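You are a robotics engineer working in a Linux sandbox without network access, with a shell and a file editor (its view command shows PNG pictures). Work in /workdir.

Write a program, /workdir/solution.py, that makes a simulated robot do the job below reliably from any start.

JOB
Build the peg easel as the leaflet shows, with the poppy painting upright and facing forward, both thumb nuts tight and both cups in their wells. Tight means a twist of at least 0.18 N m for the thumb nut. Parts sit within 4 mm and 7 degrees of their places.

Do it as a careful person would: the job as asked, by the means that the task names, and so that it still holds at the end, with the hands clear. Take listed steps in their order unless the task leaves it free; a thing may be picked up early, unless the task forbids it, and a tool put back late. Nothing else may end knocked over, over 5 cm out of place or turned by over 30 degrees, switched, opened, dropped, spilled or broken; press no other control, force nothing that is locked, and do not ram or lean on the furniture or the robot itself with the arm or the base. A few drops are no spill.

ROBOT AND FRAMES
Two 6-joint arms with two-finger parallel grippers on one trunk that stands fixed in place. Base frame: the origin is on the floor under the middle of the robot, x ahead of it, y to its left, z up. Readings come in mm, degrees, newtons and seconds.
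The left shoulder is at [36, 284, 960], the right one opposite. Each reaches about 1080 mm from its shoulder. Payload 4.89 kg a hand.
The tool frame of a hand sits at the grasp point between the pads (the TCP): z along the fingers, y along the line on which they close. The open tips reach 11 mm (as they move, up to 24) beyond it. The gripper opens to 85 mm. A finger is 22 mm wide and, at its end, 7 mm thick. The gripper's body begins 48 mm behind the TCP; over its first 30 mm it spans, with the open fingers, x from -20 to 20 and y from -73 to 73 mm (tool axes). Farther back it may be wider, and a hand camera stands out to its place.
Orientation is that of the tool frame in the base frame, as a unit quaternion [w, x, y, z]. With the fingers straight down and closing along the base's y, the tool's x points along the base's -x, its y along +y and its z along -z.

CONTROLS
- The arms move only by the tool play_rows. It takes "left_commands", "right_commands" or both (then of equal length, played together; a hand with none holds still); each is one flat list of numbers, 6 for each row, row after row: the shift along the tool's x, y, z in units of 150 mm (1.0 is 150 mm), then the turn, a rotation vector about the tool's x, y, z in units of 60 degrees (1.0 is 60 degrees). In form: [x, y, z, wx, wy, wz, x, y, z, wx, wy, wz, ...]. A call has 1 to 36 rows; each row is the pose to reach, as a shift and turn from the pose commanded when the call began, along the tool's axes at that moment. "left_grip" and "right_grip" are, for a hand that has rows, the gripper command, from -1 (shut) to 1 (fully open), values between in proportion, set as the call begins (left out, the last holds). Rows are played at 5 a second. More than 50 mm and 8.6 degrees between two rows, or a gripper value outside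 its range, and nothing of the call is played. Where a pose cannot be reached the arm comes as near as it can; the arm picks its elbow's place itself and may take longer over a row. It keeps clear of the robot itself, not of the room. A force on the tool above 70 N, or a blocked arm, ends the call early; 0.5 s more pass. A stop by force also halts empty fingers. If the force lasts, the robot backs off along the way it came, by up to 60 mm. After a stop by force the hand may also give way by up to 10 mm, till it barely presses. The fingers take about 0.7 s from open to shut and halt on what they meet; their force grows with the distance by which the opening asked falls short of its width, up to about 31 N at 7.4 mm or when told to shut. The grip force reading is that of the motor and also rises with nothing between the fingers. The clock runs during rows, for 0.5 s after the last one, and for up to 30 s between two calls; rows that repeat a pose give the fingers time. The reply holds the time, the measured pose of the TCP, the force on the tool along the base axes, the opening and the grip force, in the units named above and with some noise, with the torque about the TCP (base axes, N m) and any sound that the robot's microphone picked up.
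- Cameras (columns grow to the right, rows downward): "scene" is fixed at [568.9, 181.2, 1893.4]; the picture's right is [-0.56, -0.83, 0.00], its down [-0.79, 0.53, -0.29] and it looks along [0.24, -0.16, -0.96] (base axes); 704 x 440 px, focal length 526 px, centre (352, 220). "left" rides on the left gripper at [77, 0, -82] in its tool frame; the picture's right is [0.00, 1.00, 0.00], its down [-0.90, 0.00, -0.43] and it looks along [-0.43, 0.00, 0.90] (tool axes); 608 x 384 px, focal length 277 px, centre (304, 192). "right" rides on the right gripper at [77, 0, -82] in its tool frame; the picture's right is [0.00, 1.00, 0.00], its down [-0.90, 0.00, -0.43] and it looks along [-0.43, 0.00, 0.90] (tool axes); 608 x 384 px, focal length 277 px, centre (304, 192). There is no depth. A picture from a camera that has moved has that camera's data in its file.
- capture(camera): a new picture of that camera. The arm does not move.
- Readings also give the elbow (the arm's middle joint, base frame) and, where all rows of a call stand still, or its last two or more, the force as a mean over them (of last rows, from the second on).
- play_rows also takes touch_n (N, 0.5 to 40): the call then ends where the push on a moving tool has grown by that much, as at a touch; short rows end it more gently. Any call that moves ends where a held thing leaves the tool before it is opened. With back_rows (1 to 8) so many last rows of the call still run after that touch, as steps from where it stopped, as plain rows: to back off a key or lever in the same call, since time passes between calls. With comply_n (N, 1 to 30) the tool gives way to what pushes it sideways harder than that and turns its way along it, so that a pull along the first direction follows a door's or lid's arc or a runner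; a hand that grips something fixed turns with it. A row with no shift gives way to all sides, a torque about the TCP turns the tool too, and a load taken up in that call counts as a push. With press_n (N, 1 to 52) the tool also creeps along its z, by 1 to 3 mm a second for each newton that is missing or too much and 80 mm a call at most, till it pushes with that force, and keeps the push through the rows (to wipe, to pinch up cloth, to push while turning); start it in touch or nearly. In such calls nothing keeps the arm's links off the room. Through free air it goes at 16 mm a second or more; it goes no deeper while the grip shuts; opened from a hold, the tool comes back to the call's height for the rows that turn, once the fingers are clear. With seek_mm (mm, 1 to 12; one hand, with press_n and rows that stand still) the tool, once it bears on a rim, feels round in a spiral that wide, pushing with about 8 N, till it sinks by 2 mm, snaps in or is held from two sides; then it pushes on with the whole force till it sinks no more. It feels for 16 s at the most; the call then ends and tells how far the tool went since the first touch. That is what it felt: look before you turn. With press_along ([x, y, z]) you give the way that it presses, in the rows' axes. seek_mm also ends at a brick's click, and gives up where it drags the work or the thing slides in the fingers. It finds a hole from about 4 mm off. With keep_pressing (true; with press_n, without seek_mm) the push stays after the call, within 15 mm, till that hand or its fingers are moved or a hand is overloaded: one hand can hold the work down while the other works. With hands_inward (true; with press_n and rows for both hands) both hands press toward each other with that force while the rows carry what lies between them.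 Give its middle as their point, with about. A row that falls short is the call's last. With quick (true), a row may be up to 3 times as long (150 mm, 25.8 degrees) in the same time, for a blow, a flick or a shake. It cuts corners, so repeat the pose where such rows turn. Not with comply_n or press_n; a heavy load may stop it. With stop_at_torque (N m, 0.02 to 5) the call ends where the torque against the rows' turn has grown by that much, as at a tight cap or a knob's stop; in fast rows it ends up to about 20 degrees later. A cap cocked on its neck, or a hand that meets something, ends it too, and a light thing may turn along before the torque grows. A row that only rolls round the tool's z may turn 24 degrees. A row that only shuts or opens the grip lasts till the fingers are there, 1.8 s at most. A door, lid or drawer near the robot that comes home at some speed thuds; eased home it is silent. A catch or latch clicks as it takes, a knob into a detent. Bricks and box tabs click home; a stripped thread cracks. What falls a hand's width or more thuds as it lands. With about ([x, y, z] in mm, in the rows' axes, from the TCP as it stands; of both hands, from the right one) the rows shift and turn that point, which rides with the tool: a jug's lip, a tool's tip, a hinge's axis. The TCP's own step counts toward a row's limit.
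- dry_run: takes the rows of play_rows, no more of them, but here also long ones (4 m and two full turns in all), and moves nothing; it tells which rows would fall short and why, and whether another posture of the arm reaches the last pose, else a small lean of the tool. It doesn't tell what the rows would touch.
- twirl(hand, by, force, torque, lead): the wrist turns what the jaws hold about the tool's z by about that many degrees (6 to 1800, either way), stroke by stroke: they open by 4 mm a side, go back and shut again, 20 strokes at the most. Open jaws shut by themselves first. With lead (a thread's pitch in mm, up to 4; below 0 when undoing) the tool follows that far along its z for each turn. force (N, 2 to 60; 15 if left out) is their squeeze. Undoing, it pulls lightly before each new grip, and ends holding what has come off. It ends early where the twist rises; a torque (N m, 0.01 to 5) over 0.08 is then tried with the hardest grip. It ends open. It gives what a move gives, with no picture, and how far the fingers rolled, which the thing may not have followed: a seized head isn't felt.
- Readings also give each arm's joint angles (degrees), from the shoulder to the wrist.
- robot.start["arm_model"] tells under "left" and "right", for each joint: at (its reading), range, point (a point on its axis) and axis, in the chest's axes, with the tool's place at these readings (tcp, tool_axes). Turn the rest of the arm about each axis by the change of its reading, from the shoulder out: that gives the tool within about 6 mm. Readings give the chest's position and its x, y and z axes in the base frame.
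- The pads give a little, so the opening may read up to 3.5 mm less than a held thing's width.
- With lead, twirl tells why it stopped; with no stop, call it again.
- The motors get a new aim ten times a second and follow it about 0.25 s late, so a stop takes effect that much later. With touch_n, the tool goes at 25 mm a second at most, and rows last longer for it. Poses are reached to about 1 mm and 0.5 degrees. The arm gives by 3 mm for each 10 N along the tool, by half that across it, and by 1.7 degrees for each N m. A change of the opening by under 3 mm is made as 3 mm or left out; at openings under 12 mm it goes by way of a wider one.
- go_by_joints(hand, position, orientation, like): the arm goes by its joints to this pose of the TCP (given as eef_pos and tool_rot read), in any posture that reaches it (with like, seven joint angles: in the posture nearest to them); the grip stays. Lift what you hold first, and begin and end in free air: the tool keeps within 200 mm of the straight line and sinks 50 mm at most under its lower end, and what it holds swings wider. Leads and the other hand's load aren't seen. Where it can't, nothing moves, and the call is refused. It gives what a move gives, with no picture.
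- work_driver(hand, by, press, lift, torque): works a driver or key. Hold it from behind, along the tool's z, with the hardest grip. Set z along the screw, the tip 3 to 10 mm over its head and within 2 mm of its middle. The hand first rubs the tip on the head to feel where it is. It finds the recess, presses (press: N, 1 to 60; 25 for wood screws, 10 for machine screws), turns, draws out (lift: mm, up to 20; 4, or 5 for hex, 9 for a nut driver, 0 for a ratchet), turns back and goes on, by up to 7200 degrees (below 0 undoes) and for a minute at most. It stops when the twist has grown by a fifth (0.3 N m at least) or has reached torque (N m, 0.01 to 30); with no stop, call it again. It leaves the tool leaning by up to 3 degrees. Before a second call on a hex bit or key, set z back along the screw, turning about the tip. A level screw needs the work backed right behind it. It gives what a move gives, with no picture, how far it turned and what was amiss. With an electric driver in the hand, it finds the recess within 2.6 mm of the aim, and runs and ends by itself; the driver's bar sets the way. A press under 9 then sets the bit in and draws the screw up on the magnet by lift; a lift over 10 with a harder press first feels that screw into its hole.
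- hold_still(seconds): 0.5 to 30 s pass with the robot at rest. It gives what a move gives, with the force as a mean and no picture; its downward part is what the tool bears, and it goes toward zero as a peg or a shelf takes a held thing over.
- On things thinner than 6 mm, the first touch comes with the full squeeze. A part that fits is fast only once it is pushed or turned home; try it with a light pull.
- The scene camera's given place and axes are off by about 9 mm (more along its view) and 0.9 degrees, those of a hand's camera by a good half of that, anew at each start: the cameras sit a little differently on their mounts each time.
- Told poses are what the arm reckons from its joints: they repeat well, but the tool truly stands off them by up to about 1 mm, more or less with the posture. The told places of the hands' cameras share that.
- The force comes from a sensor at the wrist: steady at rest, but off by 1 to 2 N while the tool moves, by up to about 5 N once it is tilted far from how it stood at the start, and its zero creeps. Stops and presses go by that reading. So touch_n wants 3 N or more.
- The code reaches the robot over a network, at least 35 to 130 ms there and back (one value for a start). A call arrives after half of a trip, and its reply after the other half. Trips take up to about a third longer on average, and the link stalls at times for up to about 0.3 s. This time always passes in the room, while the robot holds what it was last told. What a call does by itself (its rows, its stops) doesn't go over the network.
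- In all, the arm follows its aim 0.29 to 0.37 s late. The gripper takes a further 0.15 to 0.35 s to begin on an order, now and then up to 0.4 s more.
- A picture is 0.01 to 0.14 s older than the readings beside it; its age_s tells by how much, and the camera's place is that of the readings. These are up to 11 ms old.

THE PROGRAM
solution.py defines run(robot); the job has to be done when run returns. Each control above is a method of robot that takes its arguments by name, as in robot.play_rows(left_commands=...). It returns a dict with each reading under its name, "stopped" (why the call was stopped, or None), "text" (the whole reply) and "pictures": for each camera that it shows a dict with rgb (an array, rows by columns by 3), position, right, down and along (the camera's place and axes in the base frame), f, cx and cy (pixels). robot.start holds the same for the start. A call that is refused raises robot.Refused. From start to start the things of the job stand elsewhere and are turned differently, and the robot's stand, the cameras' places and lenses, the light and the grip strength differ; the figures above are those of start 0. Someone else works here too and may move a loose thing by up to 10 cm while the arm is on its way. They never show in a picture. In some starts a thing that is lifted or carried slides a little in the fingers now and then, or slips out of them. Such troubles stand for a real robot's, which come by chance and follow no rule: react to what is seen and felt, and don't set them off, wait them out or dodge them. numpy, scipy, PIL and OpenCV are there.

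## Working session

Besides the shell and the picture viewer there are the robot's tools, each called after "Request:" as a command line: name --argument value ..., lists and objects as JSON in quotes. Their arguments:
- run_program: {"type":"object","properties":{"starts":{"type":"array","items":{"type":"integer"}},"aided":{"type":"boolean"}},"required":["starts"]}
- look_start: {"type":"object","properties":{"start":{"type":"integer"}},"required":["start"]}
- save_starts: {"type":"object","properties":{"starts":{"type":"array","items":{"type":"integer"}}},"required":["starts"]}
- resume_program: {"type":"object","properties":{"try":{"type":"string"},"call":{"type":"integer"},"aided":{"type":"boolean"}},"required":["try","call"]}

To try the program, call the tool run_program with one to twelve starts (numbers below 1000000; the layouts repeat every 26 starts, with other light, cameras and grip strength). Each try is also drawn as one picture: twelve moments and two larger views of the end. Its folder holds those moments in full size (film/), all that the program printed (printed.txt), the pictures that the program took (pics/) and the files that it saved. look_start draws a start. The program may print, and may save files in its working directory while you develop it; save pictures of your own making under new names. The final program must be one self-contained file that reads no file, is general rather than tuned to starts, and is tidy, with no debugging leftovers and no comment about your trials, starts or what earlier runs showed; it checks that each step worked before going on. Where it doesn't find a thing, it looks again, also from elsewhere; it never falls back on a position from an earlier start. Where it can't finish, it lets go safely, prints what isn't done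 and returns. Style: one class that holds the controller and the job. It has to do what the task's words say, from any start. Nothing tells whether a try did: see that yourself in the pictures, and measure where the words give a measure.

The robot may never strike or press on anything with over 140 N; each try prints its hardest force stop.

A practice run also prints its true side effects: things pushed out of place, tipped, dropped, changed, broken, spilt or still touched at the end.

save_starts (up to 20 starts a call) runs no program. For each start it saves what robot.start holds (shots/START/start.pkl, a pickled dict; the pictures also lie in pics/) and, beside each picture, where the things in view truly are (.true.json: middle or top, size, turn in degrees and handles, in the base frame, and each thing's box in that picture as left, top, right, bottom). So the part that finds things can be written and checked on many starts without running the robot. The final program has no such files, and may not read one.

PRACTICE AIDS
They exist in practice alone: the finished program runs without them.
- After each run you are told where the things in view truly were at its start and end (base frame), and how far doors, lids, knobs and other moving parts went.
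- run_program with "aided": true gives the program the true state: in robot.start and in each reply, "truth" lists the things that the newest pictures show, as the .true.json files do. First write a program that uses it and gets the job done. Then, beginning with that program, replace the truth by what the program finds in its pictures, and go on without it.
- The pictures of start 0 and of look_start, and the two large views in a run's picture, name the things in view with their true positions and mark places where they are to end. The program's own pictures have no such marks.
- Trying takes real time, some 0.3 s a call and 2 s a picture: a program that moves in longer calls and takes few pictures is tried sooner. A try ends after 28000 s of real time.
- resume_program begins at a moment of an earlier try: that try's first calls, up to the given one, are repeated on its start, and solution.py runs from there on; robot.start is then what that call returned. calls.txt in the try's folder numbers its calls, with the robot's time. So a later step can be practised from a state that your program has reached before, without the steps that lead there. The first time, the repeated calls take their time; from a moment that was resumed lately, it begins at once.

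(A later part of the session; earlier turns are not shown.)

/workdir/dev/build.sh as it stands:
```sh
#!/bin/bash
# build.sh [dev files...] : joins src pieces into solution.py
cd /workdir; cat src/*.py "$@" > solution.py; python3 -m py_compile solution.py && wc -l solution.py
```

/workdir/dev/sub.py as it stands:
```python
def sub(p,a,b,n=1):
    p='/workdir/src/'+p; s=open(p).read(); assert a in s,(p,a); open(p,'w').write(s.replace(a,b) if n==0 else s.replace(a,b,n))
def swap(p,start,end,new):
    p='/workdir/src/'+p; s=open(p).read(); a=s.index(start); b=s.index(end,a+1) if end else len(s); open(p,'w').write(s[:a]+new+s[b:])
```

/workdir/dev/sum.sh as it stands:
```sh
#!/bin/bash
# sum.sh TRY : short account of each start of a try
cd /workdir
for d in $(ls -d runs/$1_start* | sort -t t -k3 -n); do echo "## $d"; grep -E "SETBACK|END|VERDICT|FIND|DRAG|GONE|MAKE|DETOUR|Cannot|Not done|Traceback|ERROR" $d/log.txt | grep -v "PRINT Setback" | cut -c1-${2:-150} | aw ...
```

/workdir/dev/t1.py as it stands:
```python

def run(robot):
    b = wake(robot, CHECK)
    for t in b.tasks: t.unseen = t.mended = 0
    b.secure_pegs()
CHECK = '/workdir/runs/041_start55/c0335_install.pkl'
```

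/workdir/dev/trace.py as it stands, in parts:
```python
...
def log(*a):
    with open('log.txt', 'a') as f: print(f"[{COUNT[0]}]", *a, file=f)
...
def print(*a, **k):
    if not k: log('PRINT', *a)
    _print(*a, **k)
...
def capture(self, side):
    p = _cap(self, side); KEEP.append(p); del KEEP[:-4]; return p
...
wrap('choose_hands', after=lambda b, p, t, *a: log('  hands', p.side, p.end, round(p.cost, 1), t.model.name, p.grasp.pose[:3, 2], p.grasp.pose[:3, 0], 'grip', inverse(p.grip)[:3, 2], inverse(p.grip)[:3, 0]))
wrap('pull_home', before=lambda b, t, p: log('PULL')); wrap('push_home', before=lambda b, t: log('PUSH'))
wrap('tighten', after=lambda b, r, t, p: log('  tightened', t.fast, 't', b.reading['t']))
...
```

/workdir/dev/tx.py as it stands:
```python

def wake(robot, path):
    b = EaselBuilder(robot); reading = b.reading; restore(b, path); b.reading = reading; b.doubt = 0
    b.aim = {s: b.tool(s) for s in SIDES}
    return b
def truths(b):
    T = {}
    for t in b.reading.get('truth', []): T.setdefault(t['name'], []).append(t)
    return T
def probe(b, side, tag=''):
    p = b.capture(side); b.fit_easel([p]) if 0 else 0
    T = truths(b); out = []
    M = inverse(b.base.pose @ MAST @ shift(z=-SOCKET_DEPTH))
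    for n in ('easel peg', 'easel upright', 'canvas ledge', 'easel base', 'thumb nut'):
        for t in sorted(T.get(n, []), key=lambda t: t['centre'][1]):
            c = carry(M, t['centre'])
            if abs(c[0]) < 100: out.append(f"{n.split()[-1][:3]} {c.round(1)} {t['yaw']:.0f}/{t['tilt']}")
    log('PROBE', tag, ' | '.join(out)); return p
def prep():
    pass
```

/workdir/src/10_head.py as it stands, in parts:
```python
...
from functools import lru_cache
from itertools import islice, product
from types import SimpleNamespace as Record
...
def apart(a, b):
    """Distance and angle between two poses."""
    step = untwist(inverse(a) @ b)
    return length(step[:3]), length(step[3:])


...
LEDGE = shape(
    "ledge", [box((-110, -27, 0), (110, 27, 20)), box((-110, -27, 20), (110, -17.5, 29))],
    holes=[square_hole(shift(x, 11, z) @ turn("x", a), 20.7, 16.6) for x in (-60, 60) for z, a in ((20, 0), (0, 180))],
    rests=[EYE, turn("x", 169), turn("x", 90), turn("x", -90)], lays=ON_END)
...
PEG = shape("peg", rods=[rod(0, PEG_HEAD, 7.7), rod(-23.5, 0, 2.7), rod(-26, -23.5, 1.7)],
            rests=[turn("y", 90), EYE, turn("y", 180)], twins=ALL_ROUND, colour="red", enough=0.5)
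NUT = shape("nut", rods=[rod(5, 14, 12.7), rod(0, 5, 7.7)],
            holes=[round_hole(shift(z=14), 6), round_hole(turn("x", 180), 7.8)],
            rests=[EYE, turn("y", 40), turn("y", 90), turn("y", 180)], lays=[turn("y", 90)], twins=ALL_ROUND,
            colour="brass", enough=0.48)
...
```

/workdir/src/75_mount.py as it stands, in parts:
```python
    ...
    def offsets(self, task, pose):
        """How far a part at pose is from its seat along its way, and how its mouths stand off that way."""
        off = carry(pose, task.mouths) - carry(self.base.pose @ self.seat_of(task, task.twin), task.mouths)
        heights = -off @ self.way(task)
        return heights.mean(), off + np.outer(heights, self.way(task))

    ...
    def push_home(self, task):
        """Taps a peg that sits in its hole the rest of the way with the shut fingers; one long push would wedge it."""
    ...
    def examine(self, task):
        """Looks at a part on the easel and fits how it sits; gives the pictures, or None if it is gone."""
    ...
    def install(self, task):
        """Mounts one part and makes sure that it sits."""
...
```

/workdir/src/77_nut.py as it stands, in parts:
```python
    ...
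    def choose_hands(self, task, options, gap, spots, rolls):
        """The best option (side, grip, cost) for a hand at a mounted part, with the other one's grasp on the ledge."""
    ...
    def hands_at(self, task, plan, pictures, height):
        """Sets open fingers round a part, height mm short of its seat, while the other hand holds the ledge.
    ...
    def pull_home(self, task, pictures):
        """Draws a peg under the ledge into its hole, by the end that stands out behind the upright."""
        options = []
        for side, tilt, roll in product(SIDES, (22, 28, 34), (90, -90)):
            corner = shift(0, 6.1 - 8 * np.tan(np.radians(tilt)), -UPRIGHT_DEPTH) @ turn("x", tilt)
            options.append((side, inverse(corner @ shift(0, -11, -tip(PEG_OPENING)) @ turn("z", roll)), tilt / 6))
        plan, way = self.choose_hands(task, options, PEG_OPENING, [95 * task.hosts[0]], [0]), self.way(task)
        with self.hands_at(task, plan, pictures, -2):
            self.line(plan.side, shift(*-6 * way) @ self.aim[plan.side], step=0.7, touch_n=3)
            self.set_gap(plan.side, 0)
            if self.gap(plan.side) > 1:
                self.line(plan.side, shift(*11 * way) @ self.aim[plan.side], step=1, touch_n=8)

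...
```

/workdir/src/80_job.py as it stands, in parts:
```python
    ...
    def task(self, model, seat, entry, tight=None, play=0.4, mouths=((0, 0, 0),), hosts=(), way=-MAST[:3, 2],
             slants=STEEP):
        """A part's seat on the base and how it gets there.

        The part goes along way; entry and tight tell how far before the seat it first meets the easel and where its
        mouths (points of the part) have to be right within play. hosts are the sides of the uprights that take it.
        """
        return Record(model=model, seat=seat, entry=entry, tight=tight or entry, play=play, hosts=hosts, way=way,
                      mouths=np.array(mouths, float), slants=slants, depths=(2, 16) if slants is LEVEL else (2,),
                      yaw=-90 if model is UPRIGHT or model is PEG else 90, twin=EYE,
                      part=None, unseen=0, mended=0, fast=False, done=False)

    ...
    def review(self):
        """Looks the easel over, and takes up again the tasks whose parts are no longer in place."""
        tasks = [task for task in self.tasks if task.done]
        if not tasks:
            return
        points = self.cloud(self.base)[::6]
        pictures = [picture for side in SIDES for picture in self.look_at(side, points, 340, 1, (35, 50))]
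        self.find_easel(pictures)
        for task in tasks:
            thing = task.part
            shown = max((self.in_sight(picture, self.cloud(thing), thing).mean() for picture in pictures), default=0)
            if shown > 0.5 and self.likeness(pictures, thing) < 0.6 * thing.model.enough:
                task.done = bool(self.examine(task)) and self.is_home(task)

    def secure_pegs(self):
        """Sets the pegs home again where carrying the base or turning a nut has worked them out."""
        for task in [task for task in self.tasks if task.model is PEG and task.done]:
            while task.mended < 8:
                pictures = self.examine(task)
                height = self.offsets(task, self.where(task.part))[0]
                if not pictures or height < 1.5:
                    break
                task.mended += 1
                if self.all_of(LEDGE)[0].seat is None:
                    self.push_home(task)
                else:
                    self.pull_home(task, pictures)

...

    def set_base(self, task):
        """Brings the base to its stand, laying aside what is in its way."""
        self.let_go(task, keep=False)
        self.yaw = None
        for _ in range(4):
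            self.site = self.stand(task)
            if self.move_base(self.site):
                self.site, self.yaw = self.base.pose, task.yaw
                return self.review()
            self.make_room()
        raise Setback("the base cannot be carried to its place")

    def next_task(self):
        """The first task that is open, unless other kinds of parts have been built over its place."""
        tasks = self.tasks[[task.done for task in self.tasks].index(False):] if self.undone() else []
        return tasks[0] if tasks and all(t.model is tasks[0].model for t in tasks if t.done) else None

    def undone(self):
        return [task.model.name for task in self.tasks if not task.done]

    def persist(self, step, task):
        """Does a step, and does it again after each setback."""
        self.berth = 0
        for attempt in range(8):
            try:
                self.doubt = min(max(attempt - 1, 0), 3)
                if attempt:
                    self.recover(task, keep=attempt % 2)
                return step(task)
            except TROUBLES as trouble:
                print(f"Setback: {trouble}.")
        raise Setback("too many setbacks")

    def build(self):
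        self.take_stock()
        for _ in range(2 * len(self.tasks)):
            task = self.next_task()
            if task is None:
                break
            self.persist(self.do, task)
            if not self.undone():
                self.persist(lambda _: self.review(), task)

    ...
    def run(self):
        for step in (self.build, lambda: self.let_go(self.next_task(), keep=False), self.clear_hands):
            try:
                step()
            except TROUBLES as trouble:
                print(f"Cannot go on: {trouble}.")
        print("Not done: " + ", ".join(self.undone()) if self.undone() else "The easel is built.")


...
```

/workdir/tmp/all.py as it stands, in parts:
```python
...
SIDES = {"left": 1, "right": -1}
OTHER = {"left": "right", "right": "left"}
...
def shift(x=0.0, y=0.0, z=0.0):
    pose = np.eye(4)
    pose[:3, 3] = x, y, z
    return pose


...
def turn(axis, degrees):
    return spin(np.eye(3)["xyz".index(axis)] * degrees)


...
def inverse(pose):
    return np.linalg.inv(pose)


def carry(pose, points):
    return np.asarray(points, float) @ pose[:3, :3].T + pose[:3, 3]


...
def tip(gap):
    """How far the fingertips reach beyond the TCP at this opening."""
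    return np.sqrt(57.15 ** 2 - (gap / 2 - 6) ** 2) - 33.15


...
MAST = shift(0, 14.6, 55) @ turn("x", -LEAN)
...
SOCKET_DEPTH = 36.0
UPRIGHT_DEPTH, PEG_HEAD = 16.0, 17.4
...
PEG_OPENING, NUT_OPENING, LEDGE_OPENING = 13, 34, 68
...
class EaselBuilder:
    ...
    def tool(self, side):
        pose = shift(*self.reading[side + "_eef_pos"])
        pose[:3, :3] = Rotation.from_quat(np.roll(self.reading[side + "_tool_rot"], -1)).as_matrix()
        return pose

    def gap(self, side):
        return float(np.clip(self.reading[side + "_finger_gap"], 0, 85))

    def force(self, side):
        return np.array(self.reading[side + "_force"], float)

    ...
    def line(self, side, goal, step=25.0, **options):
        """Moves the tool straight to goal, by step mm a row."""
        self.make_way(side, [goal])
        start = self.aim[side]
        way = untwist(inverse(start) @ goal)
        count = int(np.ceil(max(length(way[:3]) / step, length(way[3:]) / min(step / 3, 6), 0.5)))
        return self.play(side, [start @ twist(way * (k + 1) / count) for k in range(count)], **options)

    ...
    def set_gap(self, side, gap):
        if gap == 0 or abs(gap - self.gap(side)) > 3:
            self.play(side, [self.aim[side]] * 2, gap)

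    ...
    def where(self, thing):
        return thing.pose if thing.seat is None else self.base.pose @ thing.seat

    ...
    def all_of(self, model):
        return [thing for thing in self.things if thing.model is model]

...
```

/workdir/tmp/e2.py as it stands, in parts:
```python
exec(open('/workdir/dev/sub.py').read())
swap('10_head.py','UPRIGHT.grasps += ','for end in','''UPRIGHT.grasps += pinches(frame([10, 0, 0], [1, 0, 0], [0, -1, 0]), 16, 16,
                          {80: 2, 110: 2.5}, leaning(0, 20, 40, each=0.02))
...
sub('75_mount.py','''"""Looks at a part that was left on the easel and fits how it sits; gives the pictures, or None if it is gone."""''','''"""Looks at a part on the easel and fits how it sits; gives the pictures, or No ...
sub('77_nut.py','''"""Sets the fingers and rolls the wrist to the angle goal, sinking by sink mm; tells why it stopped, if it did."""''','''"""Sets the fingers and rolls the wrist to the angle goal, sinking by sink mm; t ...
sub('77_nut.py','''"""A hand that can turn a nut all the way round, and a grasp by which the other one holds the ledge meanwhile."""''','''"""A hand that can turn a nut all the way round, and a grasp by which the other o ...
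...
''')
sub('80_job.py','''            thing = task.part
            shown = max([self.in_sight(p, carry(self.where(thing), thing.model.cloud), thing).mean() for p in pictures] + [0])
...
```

```bash
cd /workdir && ls runs/041_start59/*.pkl | tail -5 && sed -i "s#^CHECK = .*#CHECK = '/workdir/runs/041_start59/c0913_install.pkl'#" dev/t1.py && dev/build.sh dev/trace.py dev/tx.py dev/t1.py
```

```text
runs/041_start59/c0744_install.pkl
runs/041_start59/c0763_recover.pkl
runs/041_start59/c0801_install.pkl
runs/041_start59/c0913_install.pkl
runs/041_start59/c0983_install.pkl
2572 solution.py
```

Request:
resume_program --try "041_start59" --call 913 --aided true

```text
start 59: the program ran to its end; ended at 2269 s after 147 calls; force stops 0; side effects: none; picture: runs/050_start59/film.png
truly, at the start (base frame, mm): easel base middle [861.0, 71.0, 770.0], turned -95.0 degrees; easel upright middle [863.0, 305.0, 754.0], turned -90.0 degrees; easel peg middle [737.0, 428.0, 754.0], turned -151.0 degrees; dipper cup middle [766.0, 382.0, 761.0], turned 77.0 degrees; easel upright middle [863.0, 249.0, 754.0], turned -90.0 degrees; easel peg middle [940.0, 481.0, 762.0], turned 79.0 degrees; dipper cup middle [794.0, -187.0, 761.0], turned -126.0 degrees; canvas ledge middle [868.0, -109.0, 760.0], turned 0.0 degrees; poppy field painting middle [866.0, -293.0, 811.0], turned 180.0 degrees; top canvas holder middle [912.0, -199.0, 757.0], turned 0.0 degrees; head rail middle [900.0, 365.0, 754.0], turned 0.0 degrees; thumb nut middle [735.0, 480.0, 751.0], turned 173.0 degrees; thumb nut middle [841.0, 412.0, 753.0], turned -47.0 degrees; upright parts board middle [860.0, 345.0, 758.0], turned -90.0 degrees
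truly, at the end (base frame, mm): easel base middle [800.0, 90.0, 770.0], turned 98.0 degrees; easel upright middle [756.0, 144.0, 892.0], turned 98.0 degrees; easel peg middle [794.0, 29.0, 815.0], turned 96.0 degrees; dipper cup middle [766.0, 382.0, 761.0], turned 76.0 degrees; easel upright middle [774.0, 26.0, 892.0], turned 98.0 degrees; easel peg middle [789.0, 148.0, 816.0], turned 100.0 degrees; canvas ledge middle [787.0, 89.0, 837.0], turned 98.0 degrees; poppy field painting middle [779.0, 90.0, 907.0], turned 98.0 degrees; top canvas holder middle [759.0, 85.0, 972.0], turned 98.0 degrees; head rail middle [741.0, 81.0, 1002.0], turned -81.0 degrees; thumb nut middle [730.0, 141.0, 1017.0], turned -71.0 degrees; thumb nut middle [748.0, 22.0, 1017.0], turned 133.0 degrees; ledge parts board middle [867.0, -197.0, 753.0], turned -90.0 degrees; upright parts board middle [860.0, 345.0, 758.0], turned -90.0 degrees
```

```bash
cd /workdir && cut -c1-240 runs/050_start59/log.txt | grep -v "fit base" | head -120
```

```text
[916]      pegs 1972.2 [[-59.6, -3.5, 55.7], [59.2, -6.7, 55.9]]
[919]      pegs 1977.7 [[-59.6, -3.5, 55.7], [59.2, -6.7, 55.9]]
[919] EXAMINED peg like 0.58 height 2.8 miss [1.8] lean 6.6 not home
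[919]     TRUE easel peg [793.0, 29.0, 815.0] 94.0 79 on mast [-59.4  -3.4  55.9]
[919]     TRUE easel peg [779.0, 147.0, 816.0] 106.0 83 on mast [59.4 -6.8 56.1]
[919] PULL
[919]   hands right 1 7.9 peg [-0.87  0.   -0.48] [-0.48  0.    0.87] grip [ 0.   -0.37  0.93] [ 0.   -0.93 -0.37]
[929]      pegs 2001.8 [[-59.4, -3.4, 55.9], [59.4, -6.8, 56.1]]
[930]      pegs 2001.8 [[-59.4, -3.4, 55.9], [59.4, -6.8, 56.1]]
[933]     l  {'touch_n': 6} pos [768.8 200.3 839.9] F [-1.6  1.3  1.4] T [ 0.13 -0.13  0.12] gap 68.4  
[934]     l  {'left_grip': -1.0} pos [768.8 200.4 840.1] F [-1.7  1.6  1.7] T [ 0.15 -0.14  0.11] gap 53.9  
[937]     r  {'touch_n': 6} pos [736.5 141.5 810.2] F [-0.3  2.2 -0.4] T [-0.01 -0.04 -0.3 ] gap 12.3  
[938]     r  {'touch_n': 3} pos [738.1 141.9 810.7] F [-0.5  1.8 -0.2] T [-0.01 -0.01 -0.26] gap 12.3 stopped in row 6 (right hand): TOUCH 
[939]     r  {'right_grip': -1.0} pos [738.1 141.6 810.5] F [-0.8  0.8 -0.5] T [-0.01 -0.05 -0.35] gap 5.5  
[940]     r  {'touch_n': 8} pos [727.2 140.3 809.1] F [ 0.1  2.8 -0.7] T [-0.03 -0.09 -0.37] gap 0.0 stopped in row 11 (right hand): the held thing left the tool 
[949]      pegs 2037.7 [[-60.2, -3.8, 54.5], [59.6, -7.2, 54.8]]
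[952]      pegs 2043.6 [[-60.2, -3.8, 54.5], [59.6, -7.2, 54.8]]
[952] EXAMINED peg like 0.47 height 4.9 miss [2.6] lean 4.2 not home
[952]     TRUE easel peg [793.0, 29.0, 815.0] 96.0 81 on mast [-59.4  -4.3  55.6]
[952]     TRUE easel peg [779.0, 148.0, 816.0] 105.0 83 on mast [60.3 -8.7 55.8]
[952] PULL
[952]   hands right 1 8.0 peg [-0.87  0.   -0.48] [-0.48  0.    0.87] grip [ 0.   -0.37  0.93] [ 0.   -0.93 -0.37]
[960]      pegs 2066.3 [[-59.4, -4.3, 55.6], [60.3, -8.7, 55.8]]
[961]      pegs 2066.3 [[-59.4, -4.3, 55.6], [60.3, -8.7, 55.8]]
[964]     l  {'touch_n': 6} pos [767.  199.9 839.9] F [-1.7  1.4  1.6] T [ 0.14 -0.12  0.12] gap 68.4  
[965]     l  {'left_grip': -1.0} pos [767.  200.1 839.8] F [-1.4  1.6  1.4] T [ 0.09 -0.12  0.08] gap 53.9  
[968]     r  {'touch_n': 6} pos [735.2 141.8 810.7] F [-0.6  2.4 -1.3] T [ 0.   -0.2  -0.32] gap 12.8  
[969]     r  {'touch_n': 3} pos [736.1 142.1 810.5] F [-0.7  2.1 -1.7] T [ 0.02 -0.23 -0.3 ] gap 12.8 stopped in row 5 (right hand): TOUCH 
[970]     r  {'right_grip': -1.0} pos [736.1 142.1 810.5] F [-0.7  1.9 -1.6] T [ 0.01 -0.24 -0.26] gap 0.0  
[979]      pegs 2099.8 [[-60.3, -4.4, 54.2], [58.2, -16.4, 52.6]]
[982]      pegs 2105.6 [[-60.3, -4.4, 54.2], [58.2, -16.4, 52.6]]
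[982] EXAMINED peg like 0.43 height 11.9 miss [1.6] lean 4.6 not home
[982]     TRUE easel peg [793.0, 29.0, 815.0] 96.0 81 on mast [-59.8  -4.2  55.7]
[982]     TRUE easel peg [787.0, 148.0, 816.0] 100.0 86 on mast [ 58.8 -16.1  54.4]
[982] PULL
[982]   hands right 1 7.7 peg [-0.87  0.   -0.48] [-0.48  0.    0.87] grip [ 0.   -0.37  0.93] [ 0.   -0.93 -0.37]
[992]      pegs 2132.2 [[-59.8, -4.2, 55.7], [58.8, -16.1, 54.4]]
[993]      pegs 2132.2 [[-59.8, -4.2, 55.7], [58.8, -16.1, 54.4]]
[996]     l  {'touch_n': 6} pos [768.7 200.1 840.1] F [-1.6  1.7  1.3] T [ 0.08 -0.13  0.09] gap 68.4  
[997]     l  {'left_grip': -1.0} pos [768.7 200.1 840.3] F [-1.9  1.7  1.4] T [ 0.1  -0.15  0.11] gap 53.9  
[1000]     r  {'touch_n': 6} pos [735.8 141.5 810.5] F [-0.1  2.9 -0.3] T [-0.04 -0.05 -0.38] gap 12.8  
[1001]     r  {'touch_n': 3} pos [737.7 142.1 810.7] F [-0.7  2.6 -0.9] T [-0.02 -0.03 -0.36] gap 12.8 stopped in row 7 (right hand): TOUCH 
[1002]     r  {'right_grip': -1.0} pos [737.7 142.  810.6] F [ 0.3  2.6 -0.9] T [-0.02 -0.1  -0.33] gap 0.0  
[1011]      pegs 2165.9 [[-60.4, -4.7, 54.1], [58.2, -16.6, 52.5]]
[1014]      pegs 2171.7 [[-60.4, -4.7, 54.1], [58.2, -16.6, 52.5]]
[1014] EXAMINED peg like 0.44 height 12.1 miss [0.7] lean 4.9 not home
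[1014]     TRUE easel peg [794.0, 29.0, 815.0] 96.0 82 on mast [-59.7  -4.2  55.6]
[1014]     TRUE easel peg [788.0, 148.0, 816.0] 100.0 86 on mast [ 58.9 -15.6  54.3]
[1014] PULL
[1014]   hands right 1 7.7 peg [-0.87  0.   -0.48] [-0.48  0.    0.87] grip [ 0.   -0.37  0.93] [ 0.   -0.93 -0.37]
[1024]      pegs 2197.9 [[-59.7, -4.2, 55.6], [58.9, -15.6, 54.3]]
[1025]      pegs 2197.9 [[-59.7, -4.2, 55.6], [58.9, -15.6, 54.3]]
[1028]     l  {'touch_n': 6} pos [768.7 200.1 840.2] F [-1.9  1.9  1.6] T [ 0.1  -0.14  0.13] gap 68.4  
[1029]     l  {'left_grip': -1.0} pos [768.7 200.3 840.4] F [-1.9  1.9  1.6] T [ 0.11 -0.15  0.11] gap 53.9  
[1032]     r  {'touch_n': 6} pos [736.8 142.3 809.6] F [-0.3  2.4 -0.9] T [-0.01 -0.13 -0.32] gap 12.8  
[1033]     r  {'touch_n': 3} pos [738.3 142.2 810.4] F [-0.9  1.6 -0.9] T [ 0.   -0.05 -0.23] gap 12.8 stopped in row 6 (right hand): TOUCH 
[1034]     r  {'right_grip': -1.0} pos [738.3 142.1 810.4] F [ 0.1  2.  -0.6] T [ 0.   -0.08 -0.26] gap 0.0  
[1043]      pegs 2231.3 [[-60.5, -4.2, 54.3], [57.9, -16.7, 52.7]]
[1046]      pegs 2237.1 [[-60.5, -4.2, 54.3], [57.9, -16.7, 52.7]]
[1050]      pegs 2246.2 [[-59.6, -3.6, 55.9], [58.9, -15.8, 54.4]]
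[1054]      pegs 2254.5 [[-59.6, -3.6, 55.9]]
[1054] EXAMINED peg GONE
[1054]     TRUE easel peg [794.0, 29.0, 815.0] 96.0 82 on mast [-59.7  -3.6  55.9]
[1057]      pegs 2263.4 [[-59.7, -3.6, 55.9], [58.8, -15.8, 54.4]]
[1060]      pegs 2268.6 [[-59.7, -3.6, 55.9], [58.8, -15.8, 54.4]]
[1060] EXAMINED peg like 0.63 height 1.3 miss [1.3] lean 4.1 HOME
[1060]     TRUE easel peg [794.0, 29.0, 815.0] 96.0 82 on mast [-61.2  -4.1  55.4]
[1060]     TRUE easel peg [789.0, 148.0, 816.0] 100.0 86 on mast [ 57.3 -16.   53.8]
```

```bash
cd /workdir && cat > dev/t1.py <<'E'

def full(b, side, tag):
    b.capture(OTHER[side])
    M = inverse(b.base.pose @ MAST @ shift(z=-SOCKET_DEPTH))
    T = truths(b)
    log('   STEP', tag, 'gap', b.gap(side), 'F', b.force(side), 'Fh', b.force(OTHER[side]), 'tool', carry(M, b.tool(side)[:3, 3]),
        *[(carry(M, t['centre']).round(1).tolist(), t['yaw'], t['tilt']) for n in ('easel peg', 'easel upright') for t in T.get(n, []) if carry(M, t['centre'])[0] > 0])
def pull_home(self, task, pictures):
        options = []
        for side, tilt, roll in product(SIDES, (22, 28, 34), (90, -90)):
            corner = shift(0, 6.1 - 8 * np.tan(np.radians(tilt)), -UPRIGHT_DEPTH) @ turn("x", tilt)
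            options.append((side, inverse(corner @ shift(0, -11, -tip(PEG_OPENING)) @ turn("z", roll)), tilt / 6))
        plan, way = self.choose_hands(task, options, PEG_OPENING, [95 * task.hosts[0]], [0]), self.way(task)
        with self.hands_at(task, plan, pictures, -2):
            full(self, plan.side, 'in')
            self.line(plan.side, shift(*-6 * way) @ self.aim[plan.side], step=0.7, touch_n=3)
            full(self, plan.side, 'touched')
            self.set_gap(plan.side, 0)
            full(self, plan.side, 'shut')
            for k in range(7):
                self.line(plan.side, shift(*1 * way) @ self.aim[plan.side], step=1)
                full(self, plan.side, k + 1)
                if self.gap(plan.side) < 3: break
            self.set_gap(plan.side, PEG_OPENING)
            full(self, plan.side, 'open')
        self.capture(plan.side)
def run(robot):
    b = wake(robot, CHECK)
    for t in b.tasks: t.unseen = t.mended = 0
    task = b.tasks[2]
    pull_home(b, task, b.examine(task))
    b.examine(task)
CHECK = '/workdir/runs/041_start59/c0913_install.pkl'
E
dev/build.sh dev/trace.py dev/tx.py dev/t1.py
```

```text
2599 solution.py
```

Request:
resume_program --try "041_start59" --call 913 --aided true

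```text
start 59: the program ran to its end; ended at 2047 s after 56 calls; force stops 0; side effects: none; picture: runs/051_start59/film.png
truly, at the start (base frame, mm): easel base middle [861.0, 71.0, 770.0], turned -95.0 degrees; easel upright middle [863.0, 305.0, 754.0], turned -90.0 degrees; easel peg middle [737.0, 428.0, 754.0], turned -151.0 degrees; dipper cup middle [766.0, 382.0, 761.0], turned 77.0 degrees; easel upright middle [863.0, 249.0, 754.0], turned -90.0 degrees; easel peg middle [940.0, 481.0, 762.0], turned 79.0 degrees; dipper cup middle [794.0, -187.0, 761.0], turned -126.0 degrees; canvas ledge middle [868.0, -109.0, 760.0], turned 0.0 degrees; poppy field painting middle [866.0, -293.0, 811.0], turned 180.0 degrees; top canvas holder middle [912.0, -199.0, 757.0], turned 0.0 degrees; head rail middle [900.0, 365.0, 754.0], turned 0.0 degrees; thumb nut middle [735.0, 480.0, 751.0], turned 173.0 degrees; thumb nut middle [841.0, 412.0, 753.0], turned -47.0 degrees; upright parts board middle [860.0, 345.0, 758.0], turned -90.0 degrees
truly, at the end (base frame, mm): easel base middle [798.0, 90.0, 770.0], turned 99.0 degrees; easel upright middle [754.0, 144.0, 892.0], turned 98.0 degrees; easel peg middle [793.0, 29.0, 815.0], turned 96.0 degrees; dipper cup middle [766.0, 382.0, 761.0], turned 76.0 degrees; easel upright middle [772.0, 26.0, 892.0], turned 98.0 degrees; easel peg middle [774.0, 147.0, 815.0], turned 107.0 degrees; canvas ledge middle [786.0, 89.0, 838.0], turned 99.0 degrees; poppy field painting middle [778.0, 89.0, 909.0], turned 99.0 degrees; top canvas holder middle [757.0, 84.0, 973.0], turned 99.0 degrees; head rail middle [739.0, 81.0, 1002.0], turned -81.0 degrees; thumb nut middle [728.0, 140.0, 1017.0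], turned -71.0 degrees; thumb nut middle [747.0, 22.0, 1017.0], turned 133.0 degrees; upright parts board middle [860.0, 345.0, 758.0], turned -90.0 degrees; ledge parts board middle [867.0, -197.0, 753.0], turned -90.0 degrees
```

```bash
cd /workdir && cut -c1-260 runs/051_start59/log.txt | grep -v "fit base\| pegs " | head -120
```

```text
[919] EXAMINED peg like 0.59 height 2.3 miss [2.4] lean 7.7 not home
[919]     TRUE easel peg [793.0, 29.0, 815.0] 94.0 79 on mast [-59.4  -3.6  55.6]
[919]     TRUE easel peg [779.0, 147.0, 816.0] 106.0 83 on mast [59.4 -7.  55.9]
[919]   hands right 1 8.0 peg [-0.87  0.   -0.48] [-0.48  0.    0.87] grip [ 0.   -0.37  0.93] [ 0.   -0.93 -0.37]
[932]     l  {'touch_n': 6} pos [769.5 199.2 839.2] F [-1.5  1.4  1.2] T [ 0.08 -0.14  0.11] gap 68.4  
[933]     l  {'left_grip': -1.0} pos [769.4 199.  839.4] F [-1.6  1.5  1.1] T [ 0.08 -0.13  0.1 ] gap 53.9  
[936]     r  {'touch_n': 6} pos [736.5 141.5 810.3] F [-0.7  2.5  0.1] T [-0.03 -0.01 -0.34] gap 12.3  
[937]    STEP in gap 12.3 F [-0.7  2.5  0.1] Fh [-1.5  1.5 -1.5] tool [59.28 36.16 58.37] ([58.6, -6.9, 55.0], 107.0, 82) ([59.1, 0.9, 134.4], 98.0, 12)
[938]     r  {'touch_n': 3} pos [737.8 141.9 810.6] F [-1.3  1.3 -0.5] T [-0.01 -0.05 -0.22] gap 12.3 stopped in row 5 (right hand): TOUCH 
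[939]    STEP touched gap 12.3 F [-1.3  1.3 -0.5] Fh [-1.4  1.7 -0.3] tool [59.49 34.78 58.39] ([58.6, -6.9, 55.0], 107.0, 82) ([59.0, -0.1, 134.2], 98.0, 12)
[940]     r  {'right_grip': -1.0} pos [737.8 141.9 810.5] F [-0.4  2.3  0. ] T [-0.03  0.01 -0.32] gap 5.5  
[941]    STEP shut gap 5.5 F [-0.4  2.3  0. ] Fh [-1.6  1.3 -0.1] tool [59.49 34.8  58.29] ([58.6, -6.9, 55.0], 106.0, 81) ([59.1, 0.9, 134.4], 98.0, 12)
[943]    STEP 1 gap 5.5 F [-0.2  2.3 -0.1] Fh [-1.2  1.6  0. ] tool [59.48 36.11 58.47] ([58.8, -6.0, 55.2], 106.0, 81) ([59.1, 0.9, 134.4], 98.0, 12)
[945]    STEP 2 gap 5.5 F [ 0.2  2.2 -1. ] Fh [-1.5  1.4 -0.1] tool [59.3  36.93 58.64] ([58.9, -5.0, 55.4], 106.0, 81) ([59.1, 0.9, 134.4], 98.0, 12)
[947]    STEP 3 gap 5.5 F [ 0.5  2.3 -1.1] Fh [-1.3  1.5  0. ] tool [59.2  37.69 58.5 ] ([59.1, -4.0, 55.7], 106.0, 81) ([59.1, 0.9, 134.4], 98.0, 12)
[949]    STEP 4 gap 5.5 F [ 1.3  2.3 -1. ] Fh [-1.7  1.4 -0.2] tool [59.17 38.19 58.6 ] ([59.1, -4.0, 55.7], 106.0, 81) ([59.1, 0.9, 134.4], 98.0, 12)
[951]    STEP 5 gap 5.5 F [ 2.2  2.7 -0.6] Fh [-1.6  1.3  0. ] tool [59.2  38.41 58.55] ([59.1, -4.0, 55.7], 106.0, 81) ([59.1, 0.9, 134.4], 98.0, 12)
[953]    STEP 6 gap 5.5 F [3.4 2.9 0.1] Fh [-2.   1.3 -0.1] tool [58.95 39.56 58.18] ([59.2, -2.9, 54.9], 108.0, 80) ([59.2, 1.9, 134.6], 98.0, 12)
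[955]    STEP 7 gap 5.5 F [ 4.9  1.8 -0.3] Fh [-3.5  1.1  0.1] tool [59.1  39.93 58.26] ([59.3, -1.9, 55.1], 108.0, 80) ([59.2, 1.9, 134.6], 98.0, 12)
[957]    STEP open gap 12.8 F [ 0.2  2.  -0.4] Fh [-2.6  1.4 -0.5] tool [59.1  39.93 58.26] ([59.2, -2.9, 54.9], 106.0, 82) ([59.2, 1.9, 134.6], 98.0, 12)
[969] EXAMINED peg like 0.52 height 0.4 miss [1.1] lean 2.3 HOME
[969]     TRUE easel peg [793.0, 29.0, 815.0] 96.0 81 on mast [-59.3  -4.6  55.3]
[969]     TRUE easel peg [774.0, 147.0, 815.0] 107.0 81 on mast [60.3 -3.5 55.7]
```

```bash
cd /workdir && python3 - <<'E'
exec(open('dev/sub.py').read())
swap('80_job.py','    def secure_pegs(self):','    def set_base(self','''    def doubt_pegs(self):
        for task in self.tasks:
            task.checks = 4 * (task.model is PEG and task.done)

    def secure_pegs(self):
        """Sets the pegs home again where carrying the base or turning a nut has worked them out."""
        covered = self.all_of(LEDGE)[0].seat is not None
        for task in self.tasks:
            while task.checks:
                task.checks -= 1
                pictures = self.examine(task)
                height = self.offsets(task, self.where(task.part))[0]
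                task.crept = height > 3.5
                if not pictures or not task.checks or not 1.5 < height < (6 if covered else task.entry):
                    task.checks, task.done = 0, covered or bool(pictures) and not task.crept
                elif covered:
                    self.pull_home(task, pictures, height)
                else:
                    self.push_home(task)

    def do(self, task):
        """Sets the base right for a task and mounts its part, unless an earlier task turns out to need doing again."""
        if task.yaw != self.yaw or apart(self.base.pose, self.site)[0] > 35:
            self.set_base(task)
        self.secure_pegs()
        if self.next_task() is task:
            self.install(task)
            task.done, task.crept = True, False
            if task.model is NUT:
                self.doubt_pegs()

''')
sub('80_job.py','''        self.yaw = None
        for _ in range(4):''','''        self.yaw = None
        self.doubt_pegs()
        for _ in range(4):''')
sub('80_job.py','''part=None, unseen=0, mended=0, fast=False, done=False)''','''part=None, unseen=0, checks=0, crept=False, fast=False, done=False)''')
sub('80_job.py','''        tasks = [task for task in self.tasks if task.done]
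''','''        tasks = [task for task in self.tasks if task.done and task.model is not PEG]
''')
swap('80_job.py','    def next_task(self','    def persist(','''    def next_task(self):
        """The first task that is open, unless other kinds of parts have been built over its place."""
        tasks = list(dropwhile(lambda task: task.done, self.tasks))
        return tasks[0] if tasks and all(t.model is tasks[0].model for t in tasks if t.done) else None

''')
sub('80_job.py','''            if not self.undone():
''','''            if all(task.done for task in self.tasks):
''')
sub('80_job.py','''        print("Not done: " + ", ".join(self.undone()) if self.undone() else "The easel is built.")''','''        undone = [task.model.name for task in self.tasks if task.crept or not task.done]
        print("Not done: " + ", ".join(undone) if undone else "The easel is built.")''')
sub('10_head.py','from itertools import islice, product','from itertools import dropwhile, islice, product')
sub('77_nut.py','def pull_home(self, task, pictures):','def pull_home(self, task, pictures, height):')
sub('77_nut.py','''shift(*11 * way) @ self.aim[plan.side], step=1, touch_n=8)''','''shift(*(height + 3) * way) @ self.aim[plan.side], step=0.7, touch_n=4)''')
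E
sed -i "s/wrap('pull_home', before=lambda b, t, p: log('PULL'))/wrap('pull_home', before=lambda b, t, p, h: log('PULL'))/" dev/trace.py
grep -n "undone" dev/*.py | head
cat > dev/t1.py <<'E'

def run(robot):
    b = wake(robot, CHECK)
    for t in b.tasks: t.unseen = t.checks = t.crept = 0
    b.doubt_pegs()
    b.secure_pegs()
    log([t.done for t in b.tasks], [t.crept for t in b.tasks])
CHECK = '/workdir/runs/041_start59/c0913_install.pkl'
E
dev/build.sh dev/trace.py dev/tx.py dev/t1.py
```

```text
2582 solution.py
```

Request:
resume_program --try "041_start59" --call 913 --aided true

```text
start 59: the program ran to its end; ended at 2056 s after 46 calls; force stops 0; side effects: none; picture: runs/052_start59/film.png
truly, at the start (base frame, mm): easel base middle [861.0, 71.0, 770.0], turned -95.0 degrees; easel upright middle [863.0, 305.0, 754.0], turned -90.0 degrees; easel peg middle [737.0, 428.0, 754.0], turned -151.0 degrees; dipper cup middle [766.0, 382.0, 761.0], turned 77.0 degrees; easel upright middle [863.0, 249.0, 754.0], turned -90.0 degrees; easel peg middle [940.0, 481.0, 762.0], turned 79.0 degrees; dipper cup middle [794.0, -187.0, 761.0], turned -126.0 degrees; canvas ledge middle [868.0, -109.0, 760.0], turned 0.0 degrees; poppy field painting middle [866.0, -293.0, 811.0], turned 180.0 degrees; top canvas holder middle [912.0, -199.0, 757.0], turned 0.0 degrees; head rail middle [900.0, 365.0, 754.0], turned 0.0 degrees; thumb nut middle [735.0, 480.0, 751.0], turned 173.0 degrees; thumb nut middle [841.0, 412.0, 753.0], turned -47.0 degrees; upright parts board middle [860.0, 345.0, 758.0], turned -90.0 degrees
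truly, at the end (base frame, mm): easel base middle [799.0, 91.0, 770.0], turned 99.0 degrees; easel upright middle [755.0, 144.0, 892.0], turned 98.0 degrees; easel peg middle [793.0, 29.0, 815.0], turned 95.0 degrees; dipper cup middle [766.0, 382.0, 761.0], turned 76.0 degrees; easel upright middle [773.0, 26.0, 892.0], turned 98.0 degrees; easel peg middle [775.0, 147.0, 815.0], turned 107.0 degrees; canvas ledge middle [787.0, 88.0, 838.0], turned 99.0 degrees; poppy field painting middle [779.0, 88.0, 909.0], turned 99.0 degrees; top canvas holder middle [758.0, 85.0, 973.0], turned 99.0 degrees; head rail middle [740.0, 81.0, 1002.0], turned -81.0 degrees; thumb nut middle [730.0, 140.0, 1017.0], turned -71.0 degrees; thumb nut middle [748.0, 22.0, 1017.0], turned 133.0 degrees; ledge parts board middle [867.0, -197.0, 753.0], turned -90.0 degrees; upright parts board middle [860.0, 345.0, 758.0], turned -90.0 degrees
```

```bash
cd /workdir && cut -c1-260 runs/052_start59/log.txt | grep -v "fit base\| pegs " | head -120
```

```text
[919] EXAMINED peg like 0.58 height 2.5 miss [2.2] lean 6.9 not home
[919]     TRUE easel peg [793.0, 29.0, 815.0] 94.0 79 on mast [-59.3  -3.6  55.6]
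[919]     TRUE easel peg [779.0, 147.0, 816.0] 106.0 83 on mast [59.5 -6.9 55.9]
[919] PULL
[919]   hands right 1 7.9 peg [-0.87  0.   -0.48] [-0.48  0.    0.87] grip [ 0.   -0.37  0.93] [ 0.   -0.93 -0.37]
[926]   SHORT right [ 676.35 -102.75  947.72] (np.float64(3.743059120227286), np.float64(0.22915529229944875))
[933]     l  {'touch_n': 6} pos [769.1 199.5 839.5] F [-1.6  1.5  1.5] T [ 0.11 -0.13  0.1 ] gap 68.4  
[934]     l  {'left_grip': -1.0} pos [769.1 199.6 839.6] F [-1.7  1.4  1. ] T [ 0.08 -0.16  0.11] gap 53.9  
[937]     r  {'touch_n': 6} pos [737.  142.3 810.7] F [-0.2  2.6 -0.4] T [-0.04 -0.06 -0.34] gap 12.3  
[938]     r  {'touch_n': 3} pos [737.9 142.9 810.8] F [-1.1  1.8 -0.7] T [-0.02 -0.1  -0.28] gap 12.3 stopped in row 5 (right hand): TOUCH 
[939]     r  {'right_grip': -1.0} pos [737.9 142.9 810.8] F [-0.5  2.7 -0.3] T [-0.03 -0.04 -0.36] gap 5.5  
[940]     r  {'touch_n': 4} pos [733.6 141.6 809.3] F [ 2.9  2.4 -0.3] T [ 0.01 -0.05 -0.22] gap 5.5  
[952] EXAMINED peg like 0.53 height 0.7 miss [1.1] lean 2.5 HOME
[952]     TRUE easel peg [793.0, 29.0, 815.0] 95.0 81 on mast [-59.4  -3.8  55.8]
[952]     TRUE easel peg [775.0, 147.0, 815.0] 107.0 81 on mast [59.9 -3.4 56. ]
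[959] EXAMINED peg like 0.61 height -0.3 miss [3.3] lean 5.0 HOME
[959]     TRUE easel peg [793.0, 29.0, 815.0] 95.0 81 on mast [-61.4  -3.7  55.4]
[959]     TRUE easel peg [775.0, 147.0, 815.0] 107.0 81 on mast [57.9 -3.2 55.5]
[959] [True, True, True, True, True, True, True, True, True, True, False, False] [0, 0, np.False_, np.False_, 0, 0, 0, 0, 0, 0, 0, 0]
```

```bash
cd /workdir && dev/build.sh dev/trace.py && awk 'length>120{print FILENAME": "FNR": "length}' src/*.py
```

```text
2554 solution.py
src/77_nut.py: 13: 122
```

Request:
run_program --starts '[47]' --aided true

```text
start 47: the program ran to its end; ended at 1833 s after 922 calls; force stops 0; side effects: none; picture: runs/053_start47/film.png
truly, at the start (base frame, mm): easel base middle [900.0, 28.0, 770.0], turned -91.0 degrees; easel upright middle [870.0, 253.0, 754.0], turned -90.0 degrees; easel peg middle [976.0, 414.0, 754.0], turned -107.0 degrees; dipper cup middle [705.0, 341.0, 758.0], turned 23.0 degrees; easel upright middle [869.0, 197.0, 754.0], turned -90.0 degrees; easel peg middle [855.0, 419.0, 754.0], turned 80.0 degrees; dipper cup middle [704.0, -317.0, 759.0], turned -32.0 degrees; canvas ledge middle [859.0, -150.0, 760.0], turned 1.0 degrees; poppy field painting middle [864.0, -334.0, 811.0], turned -179.0 degrees; top canvas holder middle [907.0, -239.0, 757.0], turned 1.0 degrees; head rail middle [907.0, 312.0, 754.0], turned 0.0 degrees; thumb nut middle [917.0, 354.0, 753.0], turned -80.0 degrees; thumb nut middle [778.0, 357.0, 753.0], turned 108.0 degrees; upright parts board middle [867.0, 293.0, 758.0], turned -90.0 degrees; ledge parts board middle [862.0, -239.0, 753.0], turned -89.0 degrees
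truly, at the end (base frame, mm): easel base middle [801.0, 41.0, 770.0], turned 92.0 degrees; easel upright middle [763.0, 99.0, 892.0], turned 92.0 degrees; dipper cup middle [877.0, 88.0, 775.0], turned 101.0 degrees; easel upright middle [767.0, -20.0, 892.0], turned 92.0 degrees; dipper cup middle [881.0, -2.0, 775.0], turned -106.0 degrees; canvas ledge middle [787.0, 40.0, 838.0], turned 92.0 degrees; poppy field painting middle [778.0, 40.0, 908.0], turned 92.0 degrees; top canvas holder middle [758.0, 39.0, 973.0], turned 92.0 degrees; head rail middle [740.0, 39.0, 1002.0], turned -88.0 degrees; thumb nut middle [736.0, 98.0, 1017.0], turned 104.0 degrees; thumb nut middle [740.0, -21.0, 1017.0], turned 5.0 degrees
Setback: the nut cannot be made out.
The easel is built.
```

```bash
cd /workdir; dev/sum.sh 053 200; grep -E "EXAMINED|PUSH|PULL" runs/053_start47/log.txt | cut -c1-130
```

```text
## runs/053_start47
[211] FIND AGAIN cup [703.98 342.26 758.94] yaw 0.6 tilt 14.3
[686] FIND AGAIN cup [704.23 339.23 759.56] yaw 122.0 tilt 18.3
[699] FIND AGAIN cup [703.87 341.6  758.2 ] yaw -0.1 tilt 14.3
[712] FIND AGAIN cup [702.18 341.38 758.61] yaw 0.2 tilt 8.0
[718] SETBACK in inspect : the nut cannot be made out
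[921] END t 1833.1 real 2402 pics 272
[921] VERDICT OK upr 1.1 | upr 1.0 | peg 0.6 | peg 0.6 | led 1.6 | pai 1.8 | hol 1.9 | rai 2.4 | nut 1.3 | nut 1.4 | cup 0.8 | cup 1.1
[95] EXAMINED upright like 0.72 height -1.2 miss [2.3] lean 0.8 HOME
[137] EXAMINED upright like 0.85 height 0.4 miss [0.7] lean 0.2 HOME
[184] EXAMINED peg like 0.73 height 3.5 miss [0.8] lean 3.5 not home
[184] PUSH
[202] EXAMINED peg like 0.71 height 0.6 miss [0.6] lean 1.7 HOME
[264] EXAMINED peg like 0.73 height 11.3 miss [0.4] lean 3.6 not home
[264] PUSH
[280] EXAMINED peg like 0.74 height 6.4 miss [0.6] lean 3.5 not home
[280] PUSH
[295] EXAMINED peg like 0.78 height 0.4 miss [1.2] lean 2.8 HOME
[337] EXAMINED peg like 0.72 height 0.3 miss [1.4] lean 3.4 HOME
[345] EXAMINED peg like 0.63 height 0.6 miss [1.] lean 3.1 HOME
[391] EXAMINED ledge like 0.81 height 0.2 miss [0.8 1. ] lean 2.2 HOME
[440] EXAMINED painting like 0.83 height -0.5 miss [0.3 0.3] lean 0.2 HOME
[485] EXAMINED holder like 0.79 height -0.7 miss [0.7 0.4] lean 1.5 HOME
[535] EXAMINED rail like 0.93 height -0.1 miss [0.3 0.7] lean 0.5 HOME
[596] EXAMINED nut like 0.81 height 6.8 miss [0.6] lean 0.7 not home
[636] EXAMINED nut like 0.79 height -0.6 miss [0.9] lean 1.2 HOME
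[643] EXAMINED peg like 0.63 height 0.2 miss [1.6] lean 4.5 HOME
[648] EXAMINED peg like 0.54 height 2.2 miss [1.] lean 3.3 HOME
[648] PULL
[678] EXAMINED peg like 0.5 height 0.5 miss [0.5] lean 0.4 HOME
[783] EXAMINED nut like 0.67 height 6.8 miss [0.3] lean 0.6 not home
[822] EXAMINED nut like 0.83 height -0.9 miss [0.8] lean 1.9 HOME
[828] EXAMINED peg like 0.67 height 0.5 miss [1.5] lean 3.9 HOME
[834] EXAMINED peg like 0.52 height 0.5 miss [1.2] lean 3.0 HOME
[877] EXAMINED cup like 0.83 height 0.2 miss [0.5] lean 0.7 HOME
[914] EXAMINED cup like 0.84 height -0.1 miss [0.8] lean 0.6 HOME
```

```bash
cd /workdir && ls runs/053_start47 | grep -v "^o0\|^c0" ; ls runs/053_start47/film runs/053_start47/pics | head -30; tail -3 runs/053_start47/calls.txt | cut -c1-300; du -sh runs; df -h /workdir | tail -1
```

```text
calls.txt
film
film.png
log.txt
pics
printed.txt
solution.py
runs/053_start47/film:
00_0s.png
01_79s.png
02_121s.png
03_198s.png
04_314s.png
05_436s.png
06_685s.png
07_893s.png
08_1102s.png
09_1366s.png
10_1600s.png
11_1833s.png

runs/053_start47/pics:
000_left.json
000_left.png
000_right.json
000_right.png
000_scene.json
000_scene.png
004_left.json
004_left.png
006_left.json
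006_left.png
009_left.json
009_left.png
011_left.json
011_left.png
015_left.json
920 1830.0 s play_rows
921 1833.1 s play_rows
922 1833.2 s capture
8.0G	runs
/dev/vda        252G   11G   71G  13% /
```

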